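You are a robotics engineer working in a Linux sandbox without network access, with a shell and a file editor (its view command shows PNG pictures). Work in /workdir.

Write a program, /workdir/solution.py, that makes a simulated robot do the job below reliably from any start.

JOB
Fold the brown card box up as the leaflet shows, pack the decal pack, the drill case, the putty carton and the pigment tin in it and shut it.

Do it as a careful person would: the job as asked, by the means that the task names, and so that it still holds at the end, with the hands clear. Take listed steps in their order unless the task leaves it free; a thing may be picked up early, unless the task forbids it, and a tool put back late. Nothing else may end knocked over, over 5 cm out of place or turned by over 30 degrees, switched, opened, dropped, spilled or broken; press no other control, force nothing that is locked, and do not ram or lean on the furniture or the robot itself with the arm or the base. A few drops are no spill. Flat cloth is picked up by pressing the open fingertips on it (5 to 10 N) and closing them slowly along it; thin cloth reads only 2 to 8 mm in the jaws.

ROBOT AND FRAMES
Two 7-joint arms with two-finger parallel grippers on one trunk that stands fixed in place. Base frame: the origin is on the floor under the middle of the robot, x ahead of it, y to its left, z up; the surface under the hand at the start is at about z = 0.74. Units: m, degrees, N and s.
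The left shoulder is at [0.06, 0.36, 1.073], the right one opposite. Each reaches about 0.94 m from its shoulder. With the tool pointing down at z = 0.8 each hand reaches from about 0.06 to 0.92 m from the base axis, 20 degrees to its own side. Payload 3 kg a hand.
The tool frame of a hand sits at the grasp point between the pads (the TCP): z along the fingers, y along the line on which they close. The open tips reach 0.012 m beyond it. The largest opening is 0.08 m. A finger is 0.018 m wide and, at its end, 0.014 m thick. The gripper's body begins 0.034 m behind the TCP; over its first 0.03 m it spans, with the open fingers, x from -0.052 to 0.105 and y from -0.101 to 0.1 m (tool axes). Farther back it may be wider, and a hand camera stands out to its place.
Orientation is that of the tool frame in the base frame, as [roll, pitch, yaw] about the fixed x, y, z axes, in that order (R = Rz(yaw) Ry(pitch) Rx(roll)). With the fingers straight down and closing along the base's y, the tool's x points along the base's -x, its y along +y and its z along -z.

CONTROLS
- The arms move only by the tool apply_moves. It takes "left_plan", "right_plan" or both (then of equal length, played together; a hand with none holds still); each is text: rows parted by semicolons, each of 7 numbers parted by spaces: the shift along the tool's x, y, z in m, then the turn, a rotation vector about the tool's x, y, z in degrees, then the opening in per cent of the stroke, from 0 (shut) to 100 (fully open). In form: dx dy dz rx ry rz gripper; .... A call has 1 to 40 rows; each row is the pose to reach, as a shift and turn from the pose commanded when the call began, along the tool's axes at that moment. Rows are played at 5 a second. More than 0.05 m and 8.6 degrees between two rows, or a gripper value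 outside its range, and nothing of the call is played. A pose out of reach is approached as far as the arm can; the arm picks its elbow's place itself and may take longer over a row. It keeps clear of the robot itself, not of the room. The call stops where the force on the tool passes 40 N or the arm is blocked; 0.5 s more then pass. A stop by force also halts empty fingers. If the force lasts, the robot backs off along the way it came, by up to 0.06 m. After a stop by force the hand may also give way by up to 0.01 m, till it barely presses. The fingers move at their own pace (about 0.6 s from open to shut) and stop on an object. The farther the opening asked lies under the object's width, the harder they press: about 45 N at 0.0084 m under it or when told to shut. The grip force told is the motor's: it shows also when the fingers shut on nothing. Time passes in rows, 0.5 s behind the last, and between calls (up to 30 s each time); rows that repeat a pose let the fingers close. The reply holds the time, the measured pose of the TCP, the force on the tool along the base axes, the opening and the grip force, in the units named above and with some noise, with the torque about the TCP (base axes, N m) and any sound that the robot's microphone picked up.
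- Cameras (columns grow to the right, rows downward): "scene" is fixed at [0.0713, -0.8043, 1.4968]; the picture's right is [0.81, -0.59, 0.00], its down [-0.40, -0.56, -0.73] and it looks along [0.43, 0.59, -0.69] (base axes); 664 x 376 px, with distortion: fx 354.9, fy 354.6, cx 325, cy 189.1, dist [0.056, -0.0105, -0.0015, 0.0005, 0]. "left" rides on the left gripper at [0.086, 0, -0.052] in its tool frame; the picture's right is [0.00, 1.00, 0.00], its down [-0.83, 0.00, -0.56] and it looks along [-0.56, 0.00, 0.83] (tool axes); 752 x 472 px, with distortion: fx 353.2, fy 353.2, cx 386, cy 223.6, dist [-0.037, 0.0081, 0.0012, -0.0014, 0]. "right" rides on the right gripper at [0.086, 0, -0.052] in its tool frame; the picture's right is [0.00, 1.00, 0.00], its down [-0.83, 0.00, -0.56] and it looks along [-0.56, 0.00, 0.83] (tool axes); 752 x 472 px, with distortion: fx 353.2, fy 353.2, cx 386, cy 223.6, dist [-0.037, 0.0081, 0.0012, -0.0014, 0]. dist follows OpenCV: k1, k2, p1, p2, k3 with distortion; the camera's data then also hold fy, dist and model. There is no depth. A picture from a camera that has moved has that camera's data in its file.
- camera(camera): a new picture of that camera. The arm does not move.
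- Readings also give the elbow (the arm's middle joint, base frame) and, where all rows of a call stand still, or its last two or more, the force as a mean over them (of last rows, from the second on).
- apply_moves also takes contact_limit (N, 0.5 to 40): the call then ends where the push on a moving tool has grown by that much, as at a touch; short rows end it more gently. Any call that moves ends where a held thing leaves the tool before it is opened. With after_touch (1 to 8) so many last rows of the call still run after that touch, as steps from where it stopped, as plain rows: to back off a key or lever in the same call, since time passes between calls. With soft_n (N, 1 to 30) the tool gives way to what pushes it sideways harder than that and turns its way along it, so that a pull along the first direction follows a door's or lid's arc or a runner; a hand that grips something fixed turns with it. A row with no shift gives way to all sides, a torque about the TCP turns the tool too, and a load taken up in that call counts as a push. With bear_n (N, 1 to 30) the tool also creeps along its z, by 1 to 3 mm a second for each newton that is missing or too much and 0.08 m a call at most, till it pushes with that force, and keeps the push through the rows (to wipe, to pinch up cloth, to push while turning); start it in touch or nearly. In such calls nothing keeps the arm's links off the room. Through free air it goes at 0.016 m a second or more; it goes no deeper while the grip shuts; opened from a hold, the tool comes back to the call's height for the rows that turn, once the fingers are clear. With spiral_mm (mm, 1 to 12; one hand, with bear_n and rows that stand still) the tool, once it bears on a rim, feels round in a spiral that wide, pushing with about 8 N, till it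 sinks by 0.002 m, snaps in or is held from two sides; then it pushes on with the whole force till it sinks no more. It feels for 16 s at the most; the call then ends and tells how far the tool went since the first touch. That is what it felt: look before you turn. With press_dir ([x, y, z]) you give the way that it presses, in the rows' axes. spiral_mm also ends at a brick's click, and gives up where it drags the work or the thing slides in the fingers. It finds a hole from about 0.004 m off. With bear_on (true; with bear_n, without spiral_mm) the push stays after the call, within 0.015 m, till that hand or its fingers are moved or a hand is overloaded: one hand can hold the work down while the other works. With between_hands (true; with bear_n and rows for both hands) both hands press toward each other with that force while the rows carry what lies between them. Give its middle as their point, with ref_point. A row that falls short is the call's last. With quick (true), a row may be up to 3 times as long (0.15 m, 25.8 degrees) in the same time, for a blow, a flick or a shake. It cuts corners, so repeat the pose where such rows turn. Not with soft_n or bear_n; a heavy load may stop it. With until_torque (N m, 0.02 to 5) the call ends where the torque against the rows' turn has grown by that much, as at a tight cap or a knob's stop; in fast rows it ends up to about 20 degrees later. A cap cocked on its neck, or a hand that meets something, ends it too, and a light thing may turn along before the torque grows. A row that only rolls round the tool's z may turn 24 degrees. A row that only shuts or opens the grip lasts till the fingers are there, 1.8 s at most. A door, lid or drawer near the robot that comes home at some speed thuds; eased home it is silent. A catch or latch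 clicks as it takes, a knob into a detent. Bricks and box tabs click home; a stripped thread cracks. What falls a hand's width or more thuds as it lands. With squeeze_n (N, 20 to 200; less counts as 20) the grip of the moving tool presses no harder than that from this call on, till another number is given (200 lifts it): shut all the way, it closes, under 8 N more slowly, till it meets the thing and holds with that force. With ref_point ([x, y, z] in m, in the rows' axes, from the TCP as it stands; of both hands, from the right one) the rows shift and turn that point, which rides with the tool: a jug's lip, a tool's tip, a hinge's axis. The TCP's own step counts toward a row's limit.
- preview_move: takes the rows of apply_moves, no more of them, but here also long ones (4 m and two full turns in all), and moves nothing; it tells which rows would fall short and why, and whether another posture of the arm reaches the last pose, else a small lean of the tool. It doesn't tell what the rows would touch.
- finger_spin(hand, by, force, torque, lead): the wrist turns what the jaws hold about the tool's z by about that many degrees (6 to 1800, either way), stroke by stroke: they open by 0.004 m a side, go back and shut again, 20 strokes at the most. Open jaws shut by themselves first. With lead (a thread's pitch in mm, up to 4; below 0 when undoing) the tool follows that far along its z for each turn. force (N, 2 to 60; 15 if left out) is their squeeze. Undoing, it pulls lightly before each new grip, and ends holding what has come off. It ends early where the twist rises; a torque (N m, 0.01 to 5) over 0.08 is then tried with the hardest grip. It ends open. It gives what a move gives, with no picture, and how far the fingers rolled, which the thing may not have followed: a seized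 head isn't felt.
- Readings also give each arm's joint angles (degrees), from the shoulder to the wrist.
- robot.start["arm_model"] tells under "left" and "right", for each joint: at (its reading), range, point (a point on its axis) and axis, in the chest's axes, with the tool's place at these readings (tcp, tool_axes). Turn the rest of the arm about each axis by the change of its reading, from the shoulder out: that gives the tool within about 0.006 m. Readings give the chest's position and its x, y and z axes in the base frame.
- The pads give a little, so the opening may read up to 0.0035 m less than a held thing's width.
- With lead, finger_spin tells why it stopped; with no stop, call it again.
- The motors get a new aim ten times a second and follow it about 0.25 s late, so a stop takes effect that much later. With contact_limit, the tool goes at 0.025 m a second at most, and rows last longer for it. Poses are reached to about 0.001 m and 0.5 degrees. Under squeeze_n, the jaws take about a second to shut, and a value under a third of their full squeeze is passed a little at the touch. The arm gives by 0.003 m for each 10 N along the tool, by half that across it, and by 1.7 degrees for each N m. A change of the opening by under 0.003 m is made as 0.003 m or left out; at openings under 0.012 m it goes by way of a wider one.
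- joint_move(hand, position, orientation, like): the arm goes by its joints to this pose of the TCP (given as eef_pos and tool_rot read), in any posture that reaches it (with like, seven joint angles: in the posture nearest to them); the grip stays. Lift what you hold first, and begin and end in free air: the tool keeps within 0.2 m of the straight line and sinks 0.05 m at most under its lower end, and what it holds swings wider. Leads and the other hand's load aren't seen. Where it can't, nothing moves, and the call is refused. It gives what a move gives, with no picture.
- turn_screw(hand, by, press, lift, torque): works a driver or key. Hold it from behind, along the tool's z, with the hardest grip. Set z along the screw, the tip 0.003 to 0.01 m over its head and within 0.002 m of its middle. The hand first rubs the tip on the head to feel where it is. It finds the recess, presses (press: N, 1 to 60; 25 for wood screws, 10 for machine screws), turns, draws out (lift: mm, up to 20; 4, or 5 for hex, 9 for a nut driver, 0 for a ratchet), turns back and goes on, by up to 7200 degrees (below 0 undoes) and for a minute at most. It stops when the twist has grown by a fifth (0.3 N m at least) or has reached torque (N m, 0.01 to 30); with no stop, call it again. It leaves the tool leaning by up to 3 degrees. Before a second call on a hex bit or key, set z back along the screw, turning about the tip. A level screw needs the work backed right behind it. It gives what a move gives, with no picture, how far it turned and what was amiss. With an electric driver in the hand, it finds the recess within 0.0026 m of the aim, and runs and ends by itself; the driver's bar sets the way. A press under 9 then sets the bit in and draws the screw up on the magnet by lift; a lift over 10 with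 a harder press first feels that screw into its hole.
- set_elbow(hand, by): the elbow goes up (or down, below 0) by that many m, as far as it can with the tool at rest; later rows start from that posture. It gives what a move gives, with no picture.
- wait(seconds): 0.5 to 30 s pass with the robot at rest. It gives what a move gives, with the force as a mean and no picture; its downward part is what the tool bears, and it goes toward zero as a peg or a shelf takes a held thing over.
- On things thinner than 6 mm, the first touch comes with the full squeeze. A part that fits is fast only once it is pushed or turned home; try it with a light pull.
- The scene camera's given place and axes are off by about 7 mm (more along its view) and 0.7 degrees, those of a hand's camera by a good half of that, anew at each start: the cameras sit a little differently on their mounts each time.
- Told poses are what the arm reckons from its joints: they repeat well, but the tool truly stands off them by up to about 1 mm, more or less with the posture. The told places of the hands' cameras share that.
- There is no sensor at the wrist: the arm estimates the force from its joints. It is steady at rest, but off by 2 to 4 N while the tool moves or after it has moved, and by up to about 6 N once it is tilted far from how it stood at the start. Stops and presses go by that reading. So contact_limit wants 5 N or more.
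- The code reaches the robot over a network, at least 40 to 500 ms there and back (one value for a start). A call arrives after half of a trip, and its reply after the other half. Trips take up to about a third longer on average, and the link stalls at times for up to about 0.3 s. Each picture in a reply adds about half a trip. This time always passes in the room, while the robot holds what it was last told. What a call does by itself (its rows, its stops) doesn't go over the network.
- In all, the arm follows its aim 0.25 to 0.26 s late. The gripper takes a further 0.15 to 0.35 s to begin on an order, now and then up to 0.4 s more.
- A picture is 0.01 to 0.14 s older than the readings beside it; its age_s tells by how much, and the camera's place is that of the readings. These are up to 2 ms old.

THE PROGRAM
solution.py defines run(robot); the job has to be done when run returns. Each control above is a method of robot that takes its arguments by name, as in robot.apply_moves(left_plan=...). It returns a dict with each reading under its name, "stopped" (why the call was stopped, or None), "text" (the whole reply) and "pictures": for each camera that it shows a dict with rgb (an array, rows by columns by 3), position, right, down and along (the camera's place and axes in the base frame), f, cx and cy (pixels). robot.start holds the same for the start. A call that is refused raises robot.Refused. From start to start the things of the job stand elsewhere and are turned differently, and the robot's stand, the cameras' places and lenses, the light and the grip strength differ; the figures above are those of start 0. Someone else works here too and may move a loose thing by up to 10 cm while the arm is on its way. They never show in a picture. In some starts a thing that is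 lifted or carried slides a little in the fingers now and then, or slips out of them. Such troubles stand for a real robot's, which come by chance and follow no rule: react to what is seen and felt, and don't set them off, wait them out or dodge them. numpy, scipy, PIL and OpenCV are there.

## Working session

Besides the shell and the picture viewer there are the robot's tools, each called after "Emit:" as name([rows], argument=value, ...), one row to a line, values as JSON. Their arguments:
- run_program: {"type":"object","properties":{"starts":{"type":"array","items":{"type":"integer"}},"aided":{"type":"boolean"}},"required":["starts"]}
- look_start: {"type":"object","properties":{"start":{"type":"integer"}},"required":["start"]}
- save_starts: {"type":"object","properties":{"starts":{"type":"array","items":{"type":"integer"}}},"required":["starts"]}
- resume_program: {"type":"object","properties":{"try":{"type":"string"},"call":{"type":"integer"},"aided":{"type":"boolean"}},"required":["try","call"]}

Start 0 reads:
time_s: 0.0
left_eef_pos: [0.6168, 0.1899, 1.0586]
left_tool_rot: [-180.0, 0.0, -180.0]
left_ft_force: [0.0, 0.0, 0.0]
left_ft_torque: [0.0, 0.0, 0.0]
left_finger_gap: 0.0799
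left_finger_force: 0.1
left_joint angles: [11.4, 6.6, 5.8, 112.1, -0.8, 61.4, 17.5]
left_elbow: [0.174, 0.3289, 1.3781]
right_eef_pos: [0.6303, -0.282, 1.0167]
right_tool_rot: [-180.0, 0.1, -180.0]
right_ft_force: [0.0, 0.0, 0.0]
right_ft_torque: [0.0, 0.0, 0.0]
right_finger_gap: 0.0799
right_finger_force: 0.1
right_joint angles: [5.5, 7.8, 2.4, 116.9, -0.4, 55.2, 8.1]
right_elbow: [0.184, -0.3451, 1.3751]
chest position: [-0.0001, -0.0001, 1.073]
chest axes: [[1.0, 0.0004, 0.0], [-0.0004, 1.0, 0.0], [0.0, 0.0, 1.0]]
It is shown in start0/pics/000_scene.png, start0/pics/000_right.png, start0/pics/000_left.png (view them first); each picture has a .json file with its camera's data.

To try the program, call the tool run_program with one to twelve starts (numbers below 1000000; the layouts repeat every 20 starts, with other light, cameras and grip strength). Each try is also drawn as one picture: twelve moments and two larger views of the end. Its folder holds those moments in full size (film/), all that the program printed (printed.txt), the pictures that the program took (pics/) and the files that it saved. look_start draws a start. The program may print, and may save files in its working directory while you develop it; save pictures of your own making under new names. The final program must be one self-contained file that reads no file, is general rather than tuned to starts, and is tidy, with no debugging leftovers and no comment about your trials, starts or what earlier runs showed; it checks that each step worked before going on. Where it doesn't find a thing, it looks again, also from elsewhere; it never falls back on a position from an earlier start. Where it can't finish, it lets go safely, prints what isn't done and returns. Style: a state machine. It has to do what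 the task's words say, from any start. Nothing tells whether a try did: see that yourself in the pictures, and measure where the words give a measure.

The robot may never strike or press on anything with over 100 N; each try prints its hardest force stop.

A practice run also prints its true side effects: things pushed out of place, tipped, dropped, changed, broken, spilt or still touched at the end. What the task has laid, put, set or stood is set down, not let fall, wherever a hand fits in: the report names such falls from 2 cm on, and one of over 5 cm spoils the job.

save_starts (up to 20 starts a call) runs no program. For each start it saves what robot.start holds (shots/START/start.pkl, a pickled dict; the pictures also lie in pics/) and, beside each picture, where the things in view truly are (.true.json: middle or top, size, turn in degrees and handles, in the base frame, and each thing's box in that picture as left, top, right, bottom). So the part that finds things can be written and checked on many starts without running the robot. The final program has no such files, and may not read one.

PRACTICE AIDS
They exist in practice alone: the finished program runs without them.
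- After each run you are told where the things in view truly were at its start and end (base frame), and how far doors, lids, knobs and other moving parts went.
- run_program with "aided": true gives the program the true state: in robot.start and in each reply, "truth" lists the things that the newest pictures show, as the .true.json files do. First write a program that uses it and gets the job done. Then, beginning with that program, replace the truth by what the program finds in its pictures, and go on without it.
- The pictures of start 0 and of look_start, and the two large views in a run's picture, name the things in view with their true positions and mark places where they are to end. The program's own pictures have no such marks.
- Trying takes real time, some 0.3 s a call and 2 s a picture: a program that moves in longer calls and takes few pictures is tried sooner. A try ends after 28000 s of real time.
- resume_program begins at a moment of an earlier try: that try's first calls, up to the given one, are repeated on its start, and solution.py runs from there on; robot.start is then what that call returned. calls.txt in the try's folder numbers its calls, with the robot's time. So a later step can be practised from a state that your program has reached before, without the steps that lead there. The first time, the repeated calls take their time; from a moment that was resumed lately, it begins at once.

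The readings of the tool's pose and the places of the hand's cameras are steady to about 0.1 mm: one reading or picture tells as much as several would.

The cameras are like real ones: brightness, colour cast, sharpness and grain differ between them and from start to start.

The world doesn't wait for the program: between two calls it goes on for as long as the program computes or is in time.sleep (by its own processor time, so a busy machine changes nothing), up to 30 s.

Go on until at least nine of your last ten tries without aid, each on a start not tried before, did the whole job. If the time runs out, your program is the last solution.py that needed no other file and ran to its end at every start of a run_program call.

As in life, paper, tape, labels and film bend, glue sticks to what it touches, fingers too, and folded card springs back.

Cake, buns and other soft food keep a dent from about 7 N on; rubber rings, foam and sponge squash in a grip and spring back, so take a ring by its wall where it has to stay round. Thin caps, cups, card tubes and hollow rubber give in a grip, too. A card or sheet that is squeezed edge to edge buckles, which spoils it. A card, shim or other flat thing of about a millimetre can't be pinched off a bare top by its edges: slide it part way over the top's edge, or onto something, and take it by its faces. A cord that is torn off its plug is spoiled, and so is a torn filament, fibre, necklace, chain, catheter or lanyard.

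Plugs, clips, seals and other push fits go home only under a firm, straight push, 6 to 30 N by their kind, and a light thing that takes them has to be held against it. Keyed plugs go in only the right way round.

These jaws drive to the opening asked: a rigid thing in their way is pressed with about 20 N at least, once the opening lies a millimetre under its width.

```bash
cd /workdir; ls -laR . | head -50; cat start0/pics/*.json; nproc; free -g; python3 -c "import cv2, numpy, scipy; print(cv2.__version__, numpy.__version__, scipy.__version__)"
```

```text
.:
total 16
drwxr-xr-x  4 agent agent 4096 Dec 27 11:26 .
drwxr-xr-x 22 root  root  4096 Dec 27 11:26 ..
drwxr-xr-x  2 agent agent 4096 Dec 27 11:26 pics
drwxr-xr-x  3 agent agent 4096 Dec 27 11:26 start0

./pics:
total 8
drwxr-xr-x 2 agent agent 4096 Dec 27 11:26 .
drwxr-xr-x 4 agent agent 4096 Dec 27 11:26 ..

./start0:
total 12
drwxr-xr-x 3 agent agent 4096 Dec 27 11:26 .
drwxr-xr-x 4 agent agent 4096 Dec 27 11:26 ..
drwxr-xr-x 2 agent agent 4096 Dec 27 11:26 pics

./start0/pics:
total 1288
drwxr-xr-x 2 agent agent   4096 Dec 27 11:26 .
drwxr-xr-x 3 agent agent   4096 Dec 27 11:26 ..
-rw-r--r-- 1 agent agent    272 Jan  1  1970 000_left.json
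-rw-r--r-- 1 agent agent 410427 Jan  1  1970 000_left.png
-rw-r--r-- 1 agent agent    274 Jan  1  1970 000_right.json
-rw-r--r-- 1 agent agent 469288 Jan  1  1970 000_right.png
-rw-r--r-- 1 agent agent    276 Jan  1  1970 000_scene.json
-rw-r--r-- 1 agent agent 413537 Jan  1  1970 000_scene.png
{"position": [0.5299, 0.1904, 1.1096], "right": [-0.001, 1.0, 0.0004], "down": [0.8273, 0.0005, 0.5617], "along": [0.5616, 0.0009, -0.8273], "f": 353.2, "cx": 386.0, "cy": 223.6, "fy": 353.2, "dist": [-0.037, 0.0081, 0.0012, -0.0014, 0], "model": "radial", "age_s": 0.096}{"position": [0.5445, -0.2811, 1.0679], "right": [-0.0004, 1.0, 0.0001], "down": [0.8265, 0.0003, 0.5629], "along": [0.5629, 0.0002, -0.8265], "f": 353.2, "cx": 386.0, "cy": 223.6, "fy": 353.2, "dist": [-0.037, 0.0081, 0.0012, -0.0014, 0], "model": "radial", "age_s": 0.116}{"position": [0.0713, -0.8043, 1.4968], "right": [0.8104, -0.5859, 0.0], "down": [-0.4023, -0.5563, -0.7271], "along": [0.426, 0.5892, -0.6865], "f": 354.9, "cx": 325.0, "cy": 189.1, "fy": 354.6, "dist": [0.056, -0.0105, -0.0015, 0.0005, 0], "model": "radial", "age_s": 0.092}2
               total        used        free      shared  buff/cache   available
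Mem:               3           0           3           0           0           3
Swap:              0           0           0
4.12.0 2.3.5 1.16.1
```

View /workdir/start0/pics/000_scene.png

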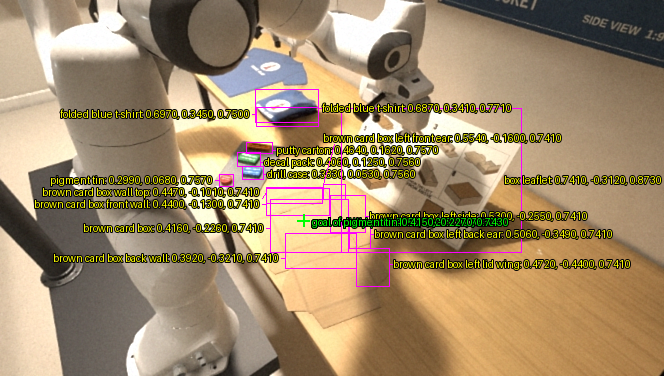

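View /workdir/start0/pics/000_right.png

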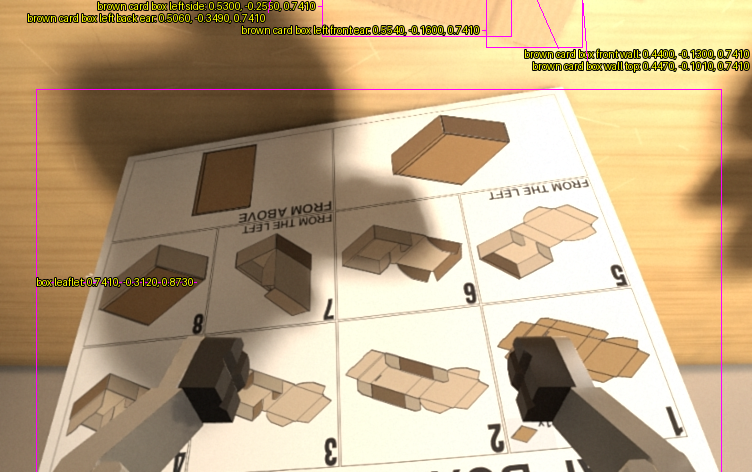

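View /workdir/start0/pics/000_left.png

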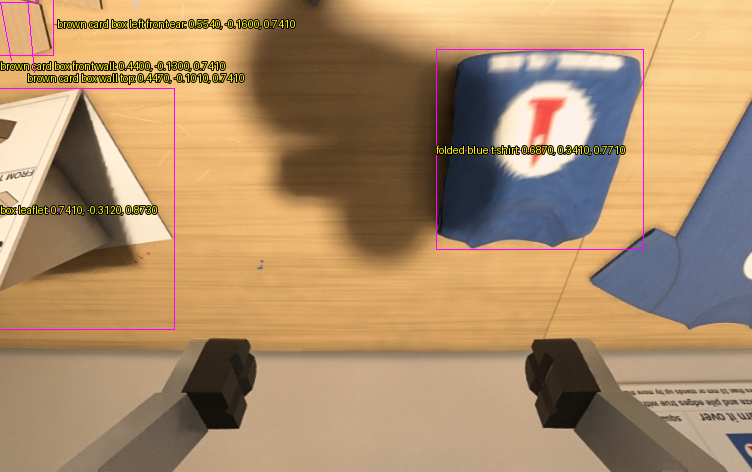

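Emit:
save_starts(starts=[0,1,2,3,4,5,6,7,8,9,10,11,12,13,14,15,16,17,18,19])

```text
shots/0: start.pkl, pics/000_scene.true.json, pics/000_right.true.json, pics/000_left.true.json
shots/1: start.pkl, pics/000_scene.true.json, pics/000_right.true.json, pics/000_left.true.json
shots/2: start.pkl, pics/000_scene.true.json, pics/000_right.true.json, pics/000_left.true.json
shots/3: start.pkl, pics/000_scene.true.json, pics/000_right.true.json, pics/000_left.true.json
shots/4: start.pkl, pics/000_scene.true.json, pics/000_right.true.json, pics/000_left.true.json
shots/5: start.pkl, pics/000_scene.true.json, pics/000_right.true.json, pics/000_left.true.json
shots/6: start.pkl, pics/000_scene.true.json, pics/000_right.true.json, pics/000_left.true.json
shots/7: start.pkl, pics/000_scene.true.json, pics/000_right.true.json, pics/000_left.true.json
shots/8: start.pkl, pics/000_scene.true.json, pics/000_right.true.json, pics/000_left.true.json
shots/9: start.pkl, pics/000_scene.true.json, pics/000_right.true.json, pics/000_left.true.json
shots/10: start.pkl, pics/000_scene.true.json, pics/000_right.true.json, pics/000_left.true.json
shots/11: start.pkl, pics/000_scene.true.json, pics/000_right.true.json, pics/000_left.true.json
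shots/12: start.pkl, pics/000_scene.true.json, pics/000_right.true.json, pics/000_left.true.json
shots/13: start.pkl, pics/000_scene.true.json, pics/000_right.true.json, pics/000_left.true.json
shots/14: start.pkl, pics/000_scene.true.json, pics/000_right.true.json, pics/000_left.true.json
shots/15: start.pkl, pics/000_scene.true.json, pics/000_right.true.json, pics/000_left.true.json
shots/16: start.pkl, pics/000_scene.true.json, pics/000_right.true.json, pics/000_left.true.json
shots/17: start.pkl, pics/000_scene.true.json, pics/000_right.true.json, pics/000_left.true.json
shots/18: start.pkl, pics/000_scene.true.json, pics/000_right.true.json, pics/000_left.true.json
shots/19: start.pkl, pics/000_scene.true.json, pics/000_right.true.json, pics/000_left.true.json
```

```bash
cd /workdir; ls -R shots/0; python3 -c "
import json
for c in ['scene','right','left']:
    d=json.load(open(f'shots/0/pics/000_{c}.true.json'))
    print(c)
    if isinstance(d,dict):
        for k,v in d.items(): print(k,v)
    else:
        for v in d: print(v)
"; python3 -c "
import pickle
d=pickle.load(open('shots/0/start.pkl','rb'))
for k,v in d.items():
    if k!='pictures': print(k, v)
print({k:(v if k!='rgb' else v.shape) for k,v in d['pictures']['scene'].items()})
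"
```

```text
shots/0:
pics
start.pkl

shots/0/pics:
000_left.json
000_left.png
000_left.true.json
000_right.json
000_right.png
000_right.true.json
000_scene.json
000_scene.png
000_scene.true.json
scene
time_s 0.0
things [{'name': 'brown card box', 'centre': [0.416, -0.226, 0.741], 'size': [0.183, 0.143, 0.003], 'yaw': 166.0, 'tilt': 0, 'foot_top_z': [0.74, 0.743], 'box': [270, 199, 348, 252]}, {'name': 'decal pack', 'centre': [0.406, 0.125, 0.756], 'size': [0.066, 0.04, 0.016], 'yaw': -54.0, 'tilt': 0, 'foot_top_z': [0.748, 0.764], 'box': [237, 152, 260, 166]}, {'name': 'brown card box inside', 'top': [0.415, -0.227, 0.743], 'size': [0.156, 0.106], 'yaw': 166.0}, {'name': 'drill case', 'centre': [0.383, 0.053, 0.756], 'size': [0.058, 0.036, 0.017], 'yaw': -45.0, 'tilt': 0, 'foot_top_z': [0.748, 0.765], 'box': [242, 166, 263, 179]}, {'name': 'putty carton', 'centre': [0.464, 0.162, 0.757], 'size': [0.082, 0.026, 0.018], 'yaw': -47.0, 'tilt': 0, 'foot_top_z': [0.748, 0.766], 'box': [246, 142, 272, 153]}, {'name': 'pigment tin', 'centre': [0.299, 0.068, 0.757], 'size': [0.039, 0.039, 0.018], 'yaw': -50.0, 'tilt': 0, 'foot_top_z': [0.748, 0.766], 'box': [219, 174, 233, 186]}, {'name': 'box leaflet', 'centre': [0.741, -0.312, 0.873], 'size': [0.42, 0.193, 0.265], 'yaw': -81.0, 'tilt': 0, 'foot_top_z': [0.74, 1.005], 'box': [341, 108, 521, 252]}, {'name': 'brown card box left side', 'centre': [0.53, -0.255, 0.741], 'moves': 'turns', 'axis': [-0.24, -0.97, 0.0], 'pivot': [0.505, -0.248, 0.741], 'now': -0.0, 'shut_open': [90.0, 0.0], 'box': [330, 195, 365, 232]}, {'name': 'brown card box left back ear', 'centre': [0.506, -0.349, 0.741], 'handles': [[0.491, -0.369, 0.741]], 'moves': 'turns', 'axis': [-0.97, 0.24, 0.0], 'pivot': [0.514, -0.321, 0.741], 'now': 0.0, 'shut_open': [90.0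, 0.0], 'box': [349, 226, 370, 248]}, {'name': 'brown card box left front ear', 'centre': [0.554, -0.16, 0.741], 'handles': [[0.55, -0.135, 0.741]], 'moves': 'turns', 'axis': [0.97, -0.24, 0.0], 'pivot': [0.548, -0.189, 0.741], 'now': -0.0, 'shut_open': [90.0, 0.0], 'box': [323, 184, 345, 199]}, {'name': 'folded blue t-shirt', 'centre': [0.687, 0.341, 0.771], 'size': [0.189, 0.229, 0.021], 'yaw': -89.0, 'tilt': 0, 'foot_top_z': [0.761, 0.782], 'box': [255, 89, 318, 122]}, {'name': 'folded blue t-shirt', 'centre': [0.697, 0.345, 0.75], 'size': [0.189, 0.229, 0.021], 'yaw': -91.0, 'tilt': 0, 'foot_top_z': [0.738, 0.762], 'box': [256, 107, 318, 126]}, {'name': 'brown card box left lid wing', 'centre': [0.472, -0.44, 0.741], 'handles': [[0.485, -0.457, 0.741]], 'moves': 'turns', 'axis': [-0.24, -0.97, 0.0], 'pivot': [0.453, -0.433, 0.741], 'now': 0.0, 'shut_open': [90.0, 0.0], 'box': [356, 248, 389, 286]}, {'name': 'brown card box back wall', 'centre': [0.392, -0.321, 0.741], 'moves': 'turns', 'axis': [-0.97, 0.24, 0.0], 'pivot': [0.398, -0.295, 0.741], 'now': -0.0, 'shut_open': [90.0, 0.0], 'box': [285, 233, 356, 268]}, {'name': 'brown card box front wall', 'centre': [0.44, -0.13, 0.741], 'moves': 'turns', 'axis': [0.97, -0.24, 0.0], 'pivot': [0.433, -0.156, 0.741], 'now': -0.0, 'shut_open': [90.0, 0.0], 'box': [266, 188, 329, 215]}, {'name': 'brown card box wall top', 'centre': [0.447, -0.101, 0.741], 'moves': 'turns', 'axis': [0.97, -0.24, 0.0], 'pivot': [0.446, -0.105, 0.741], 'now': -0.0, 'shut_open': [90.0, 0.0], 'box': [266, 187, 322, 203]}]
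right
time_s 0.0
things [{'name': 'brown card box', 'centre': [0.416, -0.226, 0.741], 'size': [0.183, 0.143, 0.003], 'yaw': 166.0, 'tilt': 0, 'foot_top_z': [0.74, 0.743]}, {'name': 'decal pack', 'centre': [0.406, 0.125, 0.756], 'size': [0.066, 0.04, 0.016], 'yaw': -54.0, 'tilt': 0, 'foot_top_z': [0.748, 0.764]}, {'name': 'brown card box inside', 'top': [0.415, -0.227, 0.743], 'size': [0.156, 0.106], 'yaw': 166.0}, {'name': 'drill case', 'centre': [0.383, 0.053, 0.756], 'size': [0.058, 0.036, 0.017], 'yaw': -45.0, 'tilt': 0, 'foot_top_z': [0.748, 0.765]}, {'name': 'putty carton', 'centre': [0.464, 0.162, 0.757], 'size': [0.082, 0.026, 0.018], 'yaw': -47.0, 'tilt': 0, 'foot_top_z': [0.748, 0.766]}, {'name': 'pigment tin', 'centre': [0.299, 0.068, 0.757], 'size': [0.039, 0.039, 0.018], 'yaw': -50.0, 'tilt': 0, 'foot_top_z': [0.748, 0.766]}, {'name': 'box leaflet', 'centre': [0.741, -0.312, 0.873], 'size': [0.42, 0.193, 0.265], 'yaw': -81.0, 'tilt': 0, 'foot_top_z': [0.74, 1.005], 'box': [36, 89, 721, 476]}, {'name': 'brown card box left side', 'centre': [0.53, -0.255, 0.741], 'moves': 'turns', 'axis': [-0.24, -0.97, 0.0], 'pivot': [0.505, -0.248, 0.741], 'now': -0.0, 'shut_open': [90.0, 0.0], 'box': [322, -32, 511, 36]}, {'name': 'brown card box left back ear', 'centre': [0.506, -0.349, 0.741], 'handles': [[0.491, -0.369, 0.741]], 'moves': 'turns', 'axis': [-0.97, 0.24, 0.0], 'pivot': [0.514, -0.321, 0.741], 'now': 0.0, 'shut_open': [90.0, 0.0], 'box': [272, -32, 326, -15]}, {'name': 'brown card box left front ear', 'centre': [0.554, -0.16, 0.741], 'handles': [[0.55, -0.135, 0.741]], 'moves': 'turns', 'axis': [0.97, -0.24, 0.0], 'pivot': [0.548, -0.189, 0.741], 'now': -0.0, 'shut_open': [90.0, 0.0], 'box': [486, -31, 582, 47]}, {'name': 'folded blue t-shirt', 'centre': [0.687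, 0.341, 0.771], 'size': [0.189, 0.229, 0.021], 'yaw': -89.0, 'tilt': 0, 'foot_top_z': [0.761, 0.782]}, {'name': 'folded blue t-shirt', 'centre': [0.697, 0.345, 0.75], 'size': [0.189, 0.229, 0.021], 'yaw': -91.0, 'tilt': 0, 'foot_top_z': [0.738, 0.762]}, {'name': 'brown card box left lid wing', 'centre': [0.472, -0.44, 0.741], 'handles': [[0.485, -0.457, 0.741]], 'moves': 'turns', 'axis': [-0.24, -0.97, 0.0], 'pivot': [0.453, -0.433, 0.741], 'now': 0.0, 'shut_open': [90.0, 0.0]}, {'name': 'brown card box back wall', 'centre': [0.392, -0.321, 0.741], 'moves': 'turns', 'axis': [-0.97, 0.24, 0.0], 'pivot': [0.398, -0.295, 0.741], 'now': -0.0, 'shut_open': [90.0, 0.0]}, {'name': 'brown card box front wall', 'centre': [0.44, -0.13, 0.741], 'moves': 'turns', 'axis': [0.97, -0.24, 0.0], 'pivot': [0.433, -0.156, 0.741], 'now': -0.0, 'shut_open': [90.0, 0.0], 'box': [531, -30, 585, -13]}, {'name': 'brown card box wall top', 'centre': [0.447, -0.101, 0.741], 'moves': 'turns', 'axis': [0.97, -0.24, 0.0], 'pivot': [0.446, -0.105, 0.741], 'now': -0.0, 'shut_open': [90.0, 0.0], 'box': [581, -29, 594, -17]}]
left
time_s 0.0
things [{'name': 'brown card box', 'centre': [0.416, -0.226, 0.741], 'size': [0.183, 0.143, 0.003], 'yaw': 166.0, 'tilt': 0, 'foot_top_z': [0.74, 0.743]}, {'name': 'decal pack', 'centre': [0.406, 0.125, 0.756], 'size': [0.066, 0.04, 0.016], 'yaw': -54.0, 'tilt': 0, 'foot_top_z': [0.748, 0.764]}, {'name': 'brown card box inside', 'top': [0.415, -0.227, 0.743], 'size': [0.156, 0.106], 'yaw': 166.0}, {'name': 'drill case', 'centre': [0.383, 0.053, 0.756], 'size': [0.058, 0.036, 0.017], 'yaw': -45.0, 'tilt': 0, 'foot_top_z': [0.748, 0.765]}, {'name': 'putty carton', 'centre': [0.464, 0.162, 0.757], 'size': [0.082, 0.026, 0.018], 'yaw': -47.0, 'tilt': 0, 'foot_top_z': [0.748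, 0.766]}, {'name': 'pigment tin', 'centre': [0.299, 0.068, 0.757], 'size': [0.039, 0.039, 0.018], 'yaw': -50.0, 'tilt': 0, 'foot_top_z': [0.748, 0.766]}, {'name': 'box leaflet', 'centre': [0.741, -0.312, 0.873], 'size': [0.42, 0.193, 0.265], 'yaw': -81.0, 'tilt': 0, 'foot_top_z': [0.74, 1.005], 'box': [-17, 88, 174, 329]}, {'name': 'brown card box left side', 'centre': [0.53, -0.255, 0.741], 'moves': 'turns', 'axis': [-0.24, -0.97, 0.0], 'pivot': [0.505, -0.248, 0.741], 'now': -0.0, 'shut_open': [90.0, 0.0]}, {'name': 'brown card box left back ear', 'centre': [0.506, -0.349, 0.741], 'handles': [[0.491, -0.369, 0.741]], 'moves': 'turns', 'axis': [-0.97, 0.24, 0.0], 'pivot': [0.514, -0.321, 0.741], 'now': 0.0, 'shut_open': [90.0, 0.0]}, {'name': 'brown card box left front ear', 'centre': [0.554, -0.16, 0.741], 'handles': [[0.55, -0.135, 0.741]], 'moves': 'turns', 'axis': [0.97, -0.24, 0.0], 'pivot': [0.548, -0.189, 0.741], 'now': -0.0, 'shut_open': [90.0, 0.0], 'box': [-15, -10, 53, 55]}, {'name': 'folded blue t-shirt', 'centre': [0.687, 0.341, 0.771], 'size': [0.189, 0.229, 0.021], 'yaw': -89.0, 'tilt': 0, 'foot_top_z': [0.761, 0.782], 'box': [436, 49, 643, 249]}, {'name': 'folded blue t-shirt', 'centre': [0.697, 0.345, 0.75], 'size': [0.189, 0.229, 0.021], 'yaw': -91.0, 'tilt': 0, 'foot_top_z': [0.738, 0.762]}, {'name': 'brown card box left lid wing', 'centre': [0.472, -0.44, 0.741], 'handles': [[0.485, -0.457, 0.741]], 'moves': 'turns', 'axis': [-0.24, -0.97, 0.0], 'pivot': [0.453, -0.433, 0.741], 'now': 0.0, 'shut_open': [90.0, 0.0]}, {'name': 'brown card box back wall', 'centre': [0.392, -0.321, 0.741], 'moves': 'turns', 'axis': [-0.97, 0.24, 0.0], 'pivot': [0.398, -0.295, 0.741], 'now': -0.0, 'shut_open': [90.0, 0.0]}, {'name': 'brown card box front wall', 'centre':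 [0.44, -0.13, 0.741], 'moves': 'turns', 'axis': [0.97, -0.24, 0.0], 'pivot': [0.433, -0.156, 0.741], 'now': -0.0, 'shut_open': [90.0, 0.0], 'box': [-15, -27, 38, 2]}, {'name': 'brown card box wall top', 'centre': [0.447, -0.101, 0.741], 'moves': 'turns', 'axis': [0.97, -0.24, 0.0], 'pivot': [0.446, -0.105, 0.741], 'now': -0.0, 'shut_open': [90.0, 0.0], 'box': [27, -27, 42, -2]}]
stopped None
text time_s: 0.0
left_eef_pos: [0.6168, 0.1899, 1.0586]
left_tool_rot: [-180.0, 0.0, -180.0]
left_ft_force: [0.0, 0.0, 0.0]
left_ft_torque: [0.0, 0.0, 0.0]
left_finger_gap: 0.0799
left_finger_force: 0.1
left_joint angles: [11.4, 6.6, 5.8, 112.1, -0.8, 61.4, 17.5]
left_elbow: [0.174, 0.3289, 1.3781]
right_eef_pos: [0.6303, -0.282, 1.0167]
right_tool_rot: [-180.0, 0.1, -180.0]
right_ft_force: [0.0, 0.0, 0.0]
right_ft_torque: [0.0, 0.0, 0.0]
right_finger_gap: 0.0799
right_finger_force: 0.1
right_joint angles: [5.5, 7.8, 2.4, 116.9, -0.4, 55.2, 8.1]
right_elbow: [0.184, -0.3451, 1.3751]
chest position: [-0.0001, -0.0001, 1.073]
chest axes: [[1.0, 0.0004, 0.0], [-0.0004, 1.0, 0.0], [0.0, 0.0, 1.0]]
time_s 0.0
left_eef_pos [0.6168, 0.1899, 1.0586]
left_tool_rot [-180.0, 0.0, -180.0]
left_ft_force [0.0, 0.0, 0.0]
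left_ft_torque [0.0, 0.0, 0.0]
left_finger_gap 0.0799
left_finger_force 0.1
left_joint angles [11.4, 6.6, 5.8, 112.1, -0.8, 61.4, 17.5]
left_elbow [0.174, 0.3289, 1.3781]
right_eef_pos [0.6303, -0.282, 1.0167]
right_tool_rot [-180.0, 0.1, -180.0]
right_ft_force [0.0, 0.0, 0.0]
right_ft_torque [0.0, 0.0, 0.0]
right_finger_gap 0.0799
right_finger_force 0.1
right_joint angles [5.5, 7.8, 2.4, 116.9, -0.4, 55.2, 8.1]
right_elbow [0.184, -0.3451, 1.3751]
chest position [-0.0001, -0.0001, 1.073]
chest axes [[1.0, 0.0004, 0.0], [-0.0004, 1.0, 0.0], [0.0, 0.0, 1.0]]
arm_model {'left': {'at': [11.43, 6.58, 5.77, 112.11, -0.76, 61.38, 17.54], 'range': [[-164.0, 164.0], [-99.0, 99.0], [-164.0, 164.0], [6.0, 174.0], [-164.0, 164.0], [-33.0, 179.0], [-209.0, 119.0]], 'point': [[0.06, 0.36, 0.0], [0.06, 0.36, 0.0], [0.0955, 0.3528, 0.3139], [0.1738, 0.3285, 0.3045], [0.5332, 0.2162, 0.1927], [0.5332, 0.2162, 0.1927], [0.617, 0.1897, 0.0857]], 'axis': [[0.0, 0.0, -1.0], [0.1981, 0.9802, 0.0], [-0.1124, 0.0227, -0.9934], [0.2951, 0.9554, -0.0115], [-0.8368, 0.2642, 0.4796], [0.3011, 0.9536, 0.0001], [0.0007, -0.0003, 1.0]], 'slides': [False, False, False, False, False, False, False], 'tcp': [0.6169, 0.1898, -0.0143], 'tool_axes': [[-1.0, -0.0002, 0.0007], [-0.0002, 1.0, 0.0003], [-0.0007, 0.0003, -1.0]]}, 'right': {'at': [5.51, 7.84, 2.35, 116.94, -0.4, 55.17, 8.08], 'range': [[-164.0, 164.0], [-99.0, 99.0], [-164.0, 164.0], [6.0, 174.0], [-164.0, 164.0], [-33.0, 179.0], [-209.0, 119.0]], 'point': [[0.06, -0.36, 0.0], [0.06, -0.36, 0.0], [0.1029, -0.3559, 0.313], [0.1839, -0.3447, 0.3018], [0.5428, -0.2944, 0.1506], [0.5428, -0.2944, 0.1506], [0.6301, -0.2821, 0.0437]], 'axis': [[0.0, 0.0, 1.0], [-0.096, 0.9954, 0.0], [0.1358, 0.0131, 0.9907], [-0.1363, 0.9907, 0.0056], [0.8133, 0.1151,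 -0.5703], [-0.1403, 0.9901, -0.0002], [0.0011, 0.0, -1.0]], 'slides': [False, False, False, False, False, False, False], 'tcp': [0.6302, -0.2821, -0.0563], 'tool_axes': [[-1.0, 0.0003, -0.0011], [0.0003, 1.0, 0.0], [0.0011, 0.0, -1.0]]}}
{'position': array([ 0.0713, -0.8043,  1.4968]), 'right': array([ 0.8104, -0.5859,  0.    ]), 'down': array([-0.4023, -0.5563, -0.7271]), 'along': array([ 0.426 ,  0.5892, -0.6865]), 'f': 354.9, 'cx': 325.0, 'cy': 189.1, 'fy': 354.6, 'dist': array([ 0.056 , -0.0105, -0.0015,  0.0005,  0.    ]), 'model': 'radial', 'age_s': 0.092, 'rgb': (376, 664, 3)}
```

```bash
cd /workdir; python3 -c "
import json
for s in range(20):
    d=json.load(open(f'shots/{s}/pics/000_scene.true.json'))
    print('==',s)
    for t in d['things']:
        if 'size' in t and 'shirt' not in t['name']:
            print('  ',t['name'],t.get('centre',t.get('top')),t['size'],t['yaw'], t.get('foot_top_z'))
"
mkdir -p v; python3 -c "
import cv2,numpy as np
for k in range(0,20,4):
    ims=[cv2.imread(f'shots/{s}/pics/000_scene.png') for s in range(k,k+4)]
    cv2.imwrite(f'v/scenes{k}.png',np.vstack([np.hstack(ims[:2]),np.hstack(ims[2:])]))
"
```

```text
== 0
   brown card box [0.416, -0.226, 0.741] [0.183, 0.143, 0.003] 166.0 [0.74, 0.743]
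   decal pack [0.406, 0.125, 0.756] [0.066, 0.04, 0.016] -54.0 [0.748, 0.764]
   brown card box inside [0.415, -0.227, 0.743] [0.156, 0.106] 166.0 None
   drill case [0.383, 0.053, 0.756] [0.058, 0.036, 0.017] -45.0 [0.748, 0.765]
   putty carton [0.464, 0.162, 0.757] [0.082, 0.026, 0.018] -47.0 [0.748, 0.766]
   pigment tin [0.299, 0.068, 0.757] [0.039, 0.039, 0.018] -50.0 [0.748, 0.766]
   box leaflet [0.741, -0.312, 0.873] [0.42, 0.193, 0.265] -81.0 [0.74, 1.005]
== 1
   brown card box [0.464, -0.259, 0.741] [0.183, 0.143, 0.003] -153.0 [0.74, 0.743]
   decal pack [0.507, 0.065, 0.756] [0.066, 0.04, 0.016] -101.0 [0.748, 0.764]
   brown card box inside [0.464, -0.261, 0.743] [0.156, 0.106] -153.0 None
   drill case [0.439, 0.033, 0.756] [0.058, 0.036, 0.017] -92.0 [0.748, 0.765]
   putty carton [0.574, 0.047, 0.757] [0.082, 0.026, 0.018] -94.0 [0.748, 0.766]
   pigment tin [0.392, 0.104, 0.757] [0.039, 0.039, 0.018] -97.0 [0.748, 0.766]
   supplies board [0.482, 0.058, 0.744] [0.16, 0.26, 0.008] -97.0 [0.74, 0.748]
== 2
   brown card box [0.481, -0.178, 0.741] [0.183, 0.143, 0.003] 160.0 [0.74, 0.743]
   decal pack [0.484, 0.257, 0.756] [0.066, 0.04, 0.016] 29.0 [0.748, 0.764]
   brown card box inside [0.48, -0.179, 0.743] [0.156, 0.106] 160.0 None
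   drill case [0.553, 0.224, 0.756] [0.058, 0.036, 0.017] 38.0 [0.748, 0.765]
   putty carton [0.456, 0.319, 0.757] [0.082, 0.026, 0.018] 36.0 [0.748, 0.766]
   pigment tin [0.528, 0.143, 0.757] [0.039, 0.039, 0.018] 33.0 [0.748, 0.766]
   box leaflet [0.815, -0.153, 0.873] [0.42, 0.193, 0.265] -90.0 [0.74, 1.005]
   supplies board [0.506, 0.242, 0.744] [0.16, 0.26, 0.008] 33.0 [0.74, 0.748]
== 3
   brown card box [0.437, -0.297, 0.741] [0.183, 0.143, 0.003] -8.0 [0.74, 0.743]
   decal pack [0.392, 0.14, 0.756] [0.066, 0.04, 0.016] 168.0 [0.748, 0.764]
   brown card box inside [0.437, -0.295, 0.743] [0.156, 0.106] -8.0 None
   drill case [0.362, 0.209, 0.756] [0.058, 0.036, 0.017] 177.0 [0.748, 0.765]
   putty carton [0.373, 0.074, 0.757] [0.082, 0.026, 0.018] 175.0 [0.748, 0.766]
   pigment tin [0.434, 0.254, 0.757] [0.039, 0.039, 0.018] 172.0 [0.748, 0.766]
   box leaflet [0.8, -0.192, 0.873] [0.42, 0.193, 0.265] -82.0 [0.74, 1.005]
== 4
   brown card box [0.448, -0.187, 0.741] [0.183, 0.143, 0.003] 165.0 [0.74, 0.743]
   decal pack [0.62, 0.138, 0.756] [0.066, 0.04, 0.016] -90.0 [0.748, 0.764]
   brown card box inside [0.447, -0.189, 0.743] [0.156, 0.106] 165.0 None
   drill case [0.559, 0.093, 0.756] [0.058, 0.036, 0.017] -81.0 [0.748, 0.765]
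   putty carton [0.689, 0.133, 0.757] [0.082, 0.026, 0.018] -83.0 [0.748, 0.766]
   pigment tin [0.5, 0.154, 0.757] [0.039, 0.039, 0.018] -86.0 [0.748, 0.766]
   box leaflet [0.779, -0.271, 0.873] [0.42, 0.193, 0.265] -77.0 [0.74, 1.005]
   supplies board [0.597, 0.126, 0.744] [0.16, 0.26, 0.008] -86.0 [0.74, 0.748]
== 5
   brown card box [0.502, -0.159, 0.741] [0.183, 0.143, 0.003] 161.0 [0.74, 0.743]
   decal pack [0.487, 0.15, 0.756] [0.066, 0.04, 0.016] -72.0 [0.748, 0.764]
   brown card box inside [0.502, -0.161, 0.743] [0.156, 0.106] 161.0 None
   drill case [0.442, 0.089, 0.756] [0.058, 0.036, 0.017] -63.0 [0.748, 0.765]
   putty carton [0.554, 0.165, 0.757] [0.082, 0.026, 0.018] -65.0 [0.748, 0.766]
   pigment tin [0.367, 0.129, 0.757] [0.039, 0.039, 0.018] -68.0 [0.748, 0.766]
   box leaflet [0.792, -0.078, 0.873] [0.42, 0.193, 0.265] -74.0 [0.74, 1.005]
   supplies board [0.468, 0.132, 0.744] [0.16, 0.26, 0.008] -68.0 [0.74, 0.748]
== 6
   brown card box [0.51, -0.171, 0.741] [0.183, 0.143, 0.003] -178.0 [0.74, 0.743]
   decal pack [0.425, 0.103, 0.756] [0.066, 0.04, 0.016] 85.0 [0.748, 0.764]
   brown card box inside [0.51, -0.173, 0.743] [0.156, 0.106] -178.0 None
   drill case [0.49, 0.142, 0.756] [0.058, 0.036, 0.017] 94.0 [0.748, 0.765]
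   putty carton [0.357, 0.115, 0.757] [0.082, 0.026, 0.018] 92.0 [0.748, 0.766]
   pigment tin [0.543, 0.076, 0.757] [0.039, 0.039, 0.018] 89.0 [0.748, 0.766]
   supplies board [0.449, 0.113, 0.744] [0.16, 0.26, 0.008] 89.0 [0.74, 0.748]
   box leaflet [0.82, -0.217, 0.873] [0.42, 0.193, 0.265] -81.0 [0.74, 1.005]
== 7
   brown card box [0.478, -0.149, 0.741] [0.183, 0.143, 0.003] -168.0 [0.74, 0.743]
   decal pack [0.415, 0.249, 0.756] [0.066, 0.04, 0.016] 1.0 [0.748, 0.764]
   brown card box inside [0.478, -0.15, 0.743] [0.156, 0.106] -168.0 None
   drill case [0.461, 0.189, 0.756] [0.058, 0.036, 0.017] 10.0 [0.748, 0.765]
   putty carton [0.419, 0.317, 0.757] [0.082, 0.026, 0.018] 8.0 [0.748, 0.766]
   pigment tin [0.401, 0.128, 0.757] [0.039, 0.039, 0.018] 5.0 [0.748, 0.766]
== 8
   brown card box [0.523, -0.211, 0.741] [0.183, 0.143, 0.003] -160.0 [0.74, 0.743]
   decal pack [0.538, 0.168, 0.756] [0.066, 0.04, 0.016] -95.0 [0.748, 0.764]
   brown card box inside [0.524, -0.213, 0.743] [0.156, 0.106] -160.0 None
   drill case [0.473, 0.129, 0.756] [0.058, 0.036, 0.017] -86.0 [0.748, 0.765]
   putty carton [0.606, 0.156, 0.757] [0.082, 0.026, 0.018] -88.0 [0.748, 0.766]
   pigment tin [0.419, 0.195, 0.757] [0.039, 0.039, 0.018] -91.0 [0.748, 0.766]
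   supplies board [0.514, 0.158, 0.744] [0.16, 0.26, 0.008] -91.0 [0.74, 0.748]
   box leaflet [0.831, -0.121, 0.873] [0.42, 0.193, 0.265] -77.0 [0.74, 1.005]
== 9
   brown card box [0.402, -0.03, 0.741] [0.183, 0.143, 0.003] -156.0 [0.74, 0.743]
   decal pack [0.448, 0.274, 0.756] [0.066, 0.04, 0.016] 166.0 [0.748, 0.764]
   brown card box inside [0.402, -0.032, 0.743] [0.156, 0.106] -156.0 None
   drill case [0.42, 0.345, 0.756] [0.058, 0.036, 0.017] 175.0 [0.748, 0.765]
   putty carton [0.426, 0.209, 0.757] [0.082, 0.026, 0.018] 173.0 [0.748, 0.766]
   pigment tin [0.494, 0.387, 0.757] [0.039, 0.039, 0.018] 170.0 [0.748, 0.766]
   box leaflet [0.745, -0.15, 0.873] [0.42, 0.193, 0.265] -99.0 [0.74, 1.005]
   supplies board [0.442, 0.3, 0.744] [0.16, 0.26, 0.008] 170.0 [0.74, 0.748]
== 10
   brown card box [0.436, -0.179, 0.741] [0.183, 0.143, 0.003] -178.0 [0.74, 0.743]
   decal pack [0.627, 0.169, 0.756] [0.066, 0.04, 0.016] -97.0 [0.748, 0.764]
   brown card box inside [0.436, -0.18, 0.743] [0.156, 0.106] -178.0 None
   drill case [0.561, 0.133, 0.756] [0.058, 0.036, 0.017] -88.0 [0.748, 0.765]
   putty carton [0.694, 0.156, 0.757] [0.082, 0.026, 0.018] -90.0 [0.748, 0.766]
   pigment tin [0.509, 0.2, 0.757] [0.039, 0.039, 0.018] -93.0 [0.748, 0.766]
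   supplies board [0.603, 0.16, 0.744] [0.16, 0.26, 0.008] -93.0 [0.74, 0.748]
   box leaflet [0.872, -0.152, 0.873] [0.42, 0.193, 0.265] -97.0 [0.74, 1.005]
== 11
   brown card box [0.358, -0.06, 0.741] [0.183, 0.143, 0.003] -176.0 [0.74, 0.743]
   decal pack [0.447, 0.24, 0.756] [0.066, 0.04, 0.016] 70.0 [0.748, 0.764]
   brown card box inside [0.359, -0.061, 0.743] [0.156, 0.106] -176.0 None
   drill case [0.52, 0.26, 0.756] [0.058, 0.036, 0.017] 79.0 [0.748, 0.765]
   pigment tin [0.554, 0.182, 0.757] [0.039, 0.039, 0.018] 74.0 [0.748, 0.766]
   supplies board [0.473, 0.243, 0.744] [0.16, 0.26, 0.008] 74.0 [0.74, 0.748]
== 12
   brown card box [0.593, -0.223, 0.741] [0.183, 0.143, 0.003] 163.0 [0.74, 0.743]
   decal pack [0.582, 0.203, 0.756] [0.066, 0.04, 0.016] -7.0 [0.748, 0.764]
   brown card box inside [0.593, -0.224, 0.743] [0.156, 0.106] 163.0 None
   drill case [0.619, 0.137, 0.756] [0.058, 0.036, 0.017] 2.0 [0.748, 0.765]
   putty carton [0.596, 0.271, 0.757] [0.082, 0.026, 0.018] 0.0 [0.748, 0.766]
   pigment tin [0.551, 0.086, 0.757] [0.039, 0.039, 0.018] -3.0 [0.748, 0.766]
   supplies board [0.591, 0.179, 0.744] [0.16, 0.26, 0.008] -3.0 [0.74, 0.748]
== 13
   brown card box [0.528, -0.108, 0.741] [0.183, 0.143, 0.003] -176.0 [0.74, 0.743]
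   decal pack [0.511, 0.215, 0.756] [0.066, 0.04, 0.016] -90.0 [0.748, 0.764]
   brown card box inside [0.528, -0.11, 0.743] [0.156, 0.106] -176.0 None
   drill case [0.451, 0.171, 0.756] [0.058, 0.036, 0.017] -81.0 [0.748, 0.765]
   putty carton [0.58, 0.21, 0.757] [0.082, 0.026, 0.018] -83.0 [0.748, 0.766]
   pigment tin [0.391, 0.232, 0.757] [0.039, 0.039, 0.018] -86.0 [0.748, 0.766]
   supplies board [0.488, 0.204, 0.744] [0.16, 0.26, 0.008] -86.0 [0.74, 0.748]
   box leaflet [0.838, -0.03, 0.873] [0.42, 0.193, 0.265] -86.0 [0.74, 1.005]
== 14
   brown card box [0.549, -0.284, 0.741] [0.183, 0.143, 0.003] -169.0 [0.74, 0.743]
   decal pack [0.499, 0.182, 0.756] [0.066, 0.04, 0.016] 14.0 [0.748, 0.764]
   brown card box inside [0.549, -0.286, 0.743] [0.156, 0.106] -169.0 None
   drill case [0.557, 0.134, 0.756] [0.058, 0.036, 0.017] 23.0 [0.748, 0.765]
   putty carton [0.487, 0.25, 0.757] [0.082, 0.026, 0.018] 21.0 [0.748, 0.766]
   pigment tin [0.513, 0.061, 0.757] [0.039, 0.039, 0.018] 18.0 [0.748, 0.766]
   supplies board [0.516, 0.162, 0.744] [0.16, 0.26, 0.008] 18.0 [0.74, 0.748]
== 15
   brown card box [0.457, -0.275, 0.741] [0.183, 0.143, 0.003] 172.0 [0.74, 0.743]
   decal pack [0.478, 0.102, 0.756] [0.066, 0.04, 0.016] -94.0 [0.748, 0.764]
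   brown card box inside [0.457, -0.277, 0.743] [0.156, 0.106] 172.0 None
   drill case [0.414, 0.062, 0.756] [0.058, 0.036, 0.017] -85.0 [0.748, 0.765]
   putty carton [0.546, 0.092, 0.757] [0.082, 0.026, 0.018] -87.0 [0.748, 0.766]
   pigment tin [0.359, 0.127, 0.757] [0.039, 0.039, 0.018] -90.0 [0.748, 0.766]
   supplies board [0.454, 0.092, 0.744] [0.16, 0.26, 0.008] -90.0 [0.74, 0.748]
== 16
   brown card box [0.445, -0.175, 0.741] [0.183, 0.143, 0.003] 152.0 [0.74, 0.743]
   decal pack [0.484, 0.186, 0.756] [0.066, 0.04, 0.016] 77.0 [0.748, 0.764]
   brown card box inside [0.444, -0.176, 0.743] [0.156, 0.106] 152.0 None
   drill case [0.553, 0.215, 0.756] [0.058, 0.036, 0.017] 86.0 [0.748, 0.765]
   putty carton [0.418, 0.206, 0.757] [0.082, 0.026, 0.018] 84.0 [0.748, 0.766]
   pigment tin [0.597, 0.143, 0.757] [0.039, 0.039, 0.018] 81.0 [0.748, 0.766]
   supplies board [0.509, 0.192, 0.744] [0.16, 0.26, 0.008] 81.0 [0.74, 0.748]
== 17
   brown card box [0.479, -0.196, 0.741] [0.183, 0.143, 0.003] -170.0 [0.74, 0.743]
   decal pack [0.489, 0.17, 0.756] [0.066, 0.04, 0.016] -101.0 [0.748, 0.764]
   brown card box inside [0.479, -0.198, 0.743] [0.156, 0.106] -170.0 None
   putty carton [0.555, 0.152, 0.757] [0.082, 0.026, 0.018] -94.0 [0.748, 0.766]
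   box leaflet [0.778, -0.129, 0.873] [0.42, 0.193, 0.265] -101.0 [0.74, 1.005]
   supplies board [0.464, 0.163, 0.744] [0.16, 0.26, 0.008] -97.0 [0.74, 0.748]
== 18
   brown card box [0.689, -0.217, 0.741] [0.183, 0.143, 0.003] 145.0 [0.74, 0.743]
   decal pack [0.635, 0.142, 0.756] [0.066, 0.04, 0.016] 171.0 [0.748, 0.764]
   brown card box inside [0.688, -0.218, 0.743] [0.156, 0.106] 145.0 None
   drill case [0.6, 0.209, 0.756] [0.058, 0.036, 0.017] -180.0 [0.748, 0.765]
   putty carton [0.619, 0.075, 0.757] [0.082, 0.026, 0.018] 178.0 [0.748, 0.766]
   pigment tin [0.67, 0.259, 0.757] [0.039, 0.039, 0.018] 175.0 [0.748, 0.766]
   supplies board [0.627, 0.167, 0.744] [0.16, 0.26, 0.008] 175.0 [0.74, 0.748]
== 19
   brown card box [0.419, -0.207, 0.741] [0.183, 0.143, 0.003] 166.0 [0.74, 0.743]
   decal pack [0.433, 0.175, 0.756] [0.066, 0.04, 0.016] -7.0 [0.748, 0.764]
   brown card box inside [0.419, -0.208, 0.743] [0.156, 0.106] 166.0 None
   drill case [0.469, 0.109, 0.756] [0.058, 0.036, 0.017] 2.0 [0.748, 0.765]
   putty carton [0.446, 0.242, 0.757] [0.082, 0.026, 0.018] 0.0 [0.748, 0.766]
   pigment tin [0.401, 0.057, 0.757] [0.039, 0.039, 0.018] -3.0 [0.748, 0.766]
   supplies board [0.441, 0.151, 0.744] [0.16, 0.26, 0.008] -3.0 [0.74, 0.748]
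```

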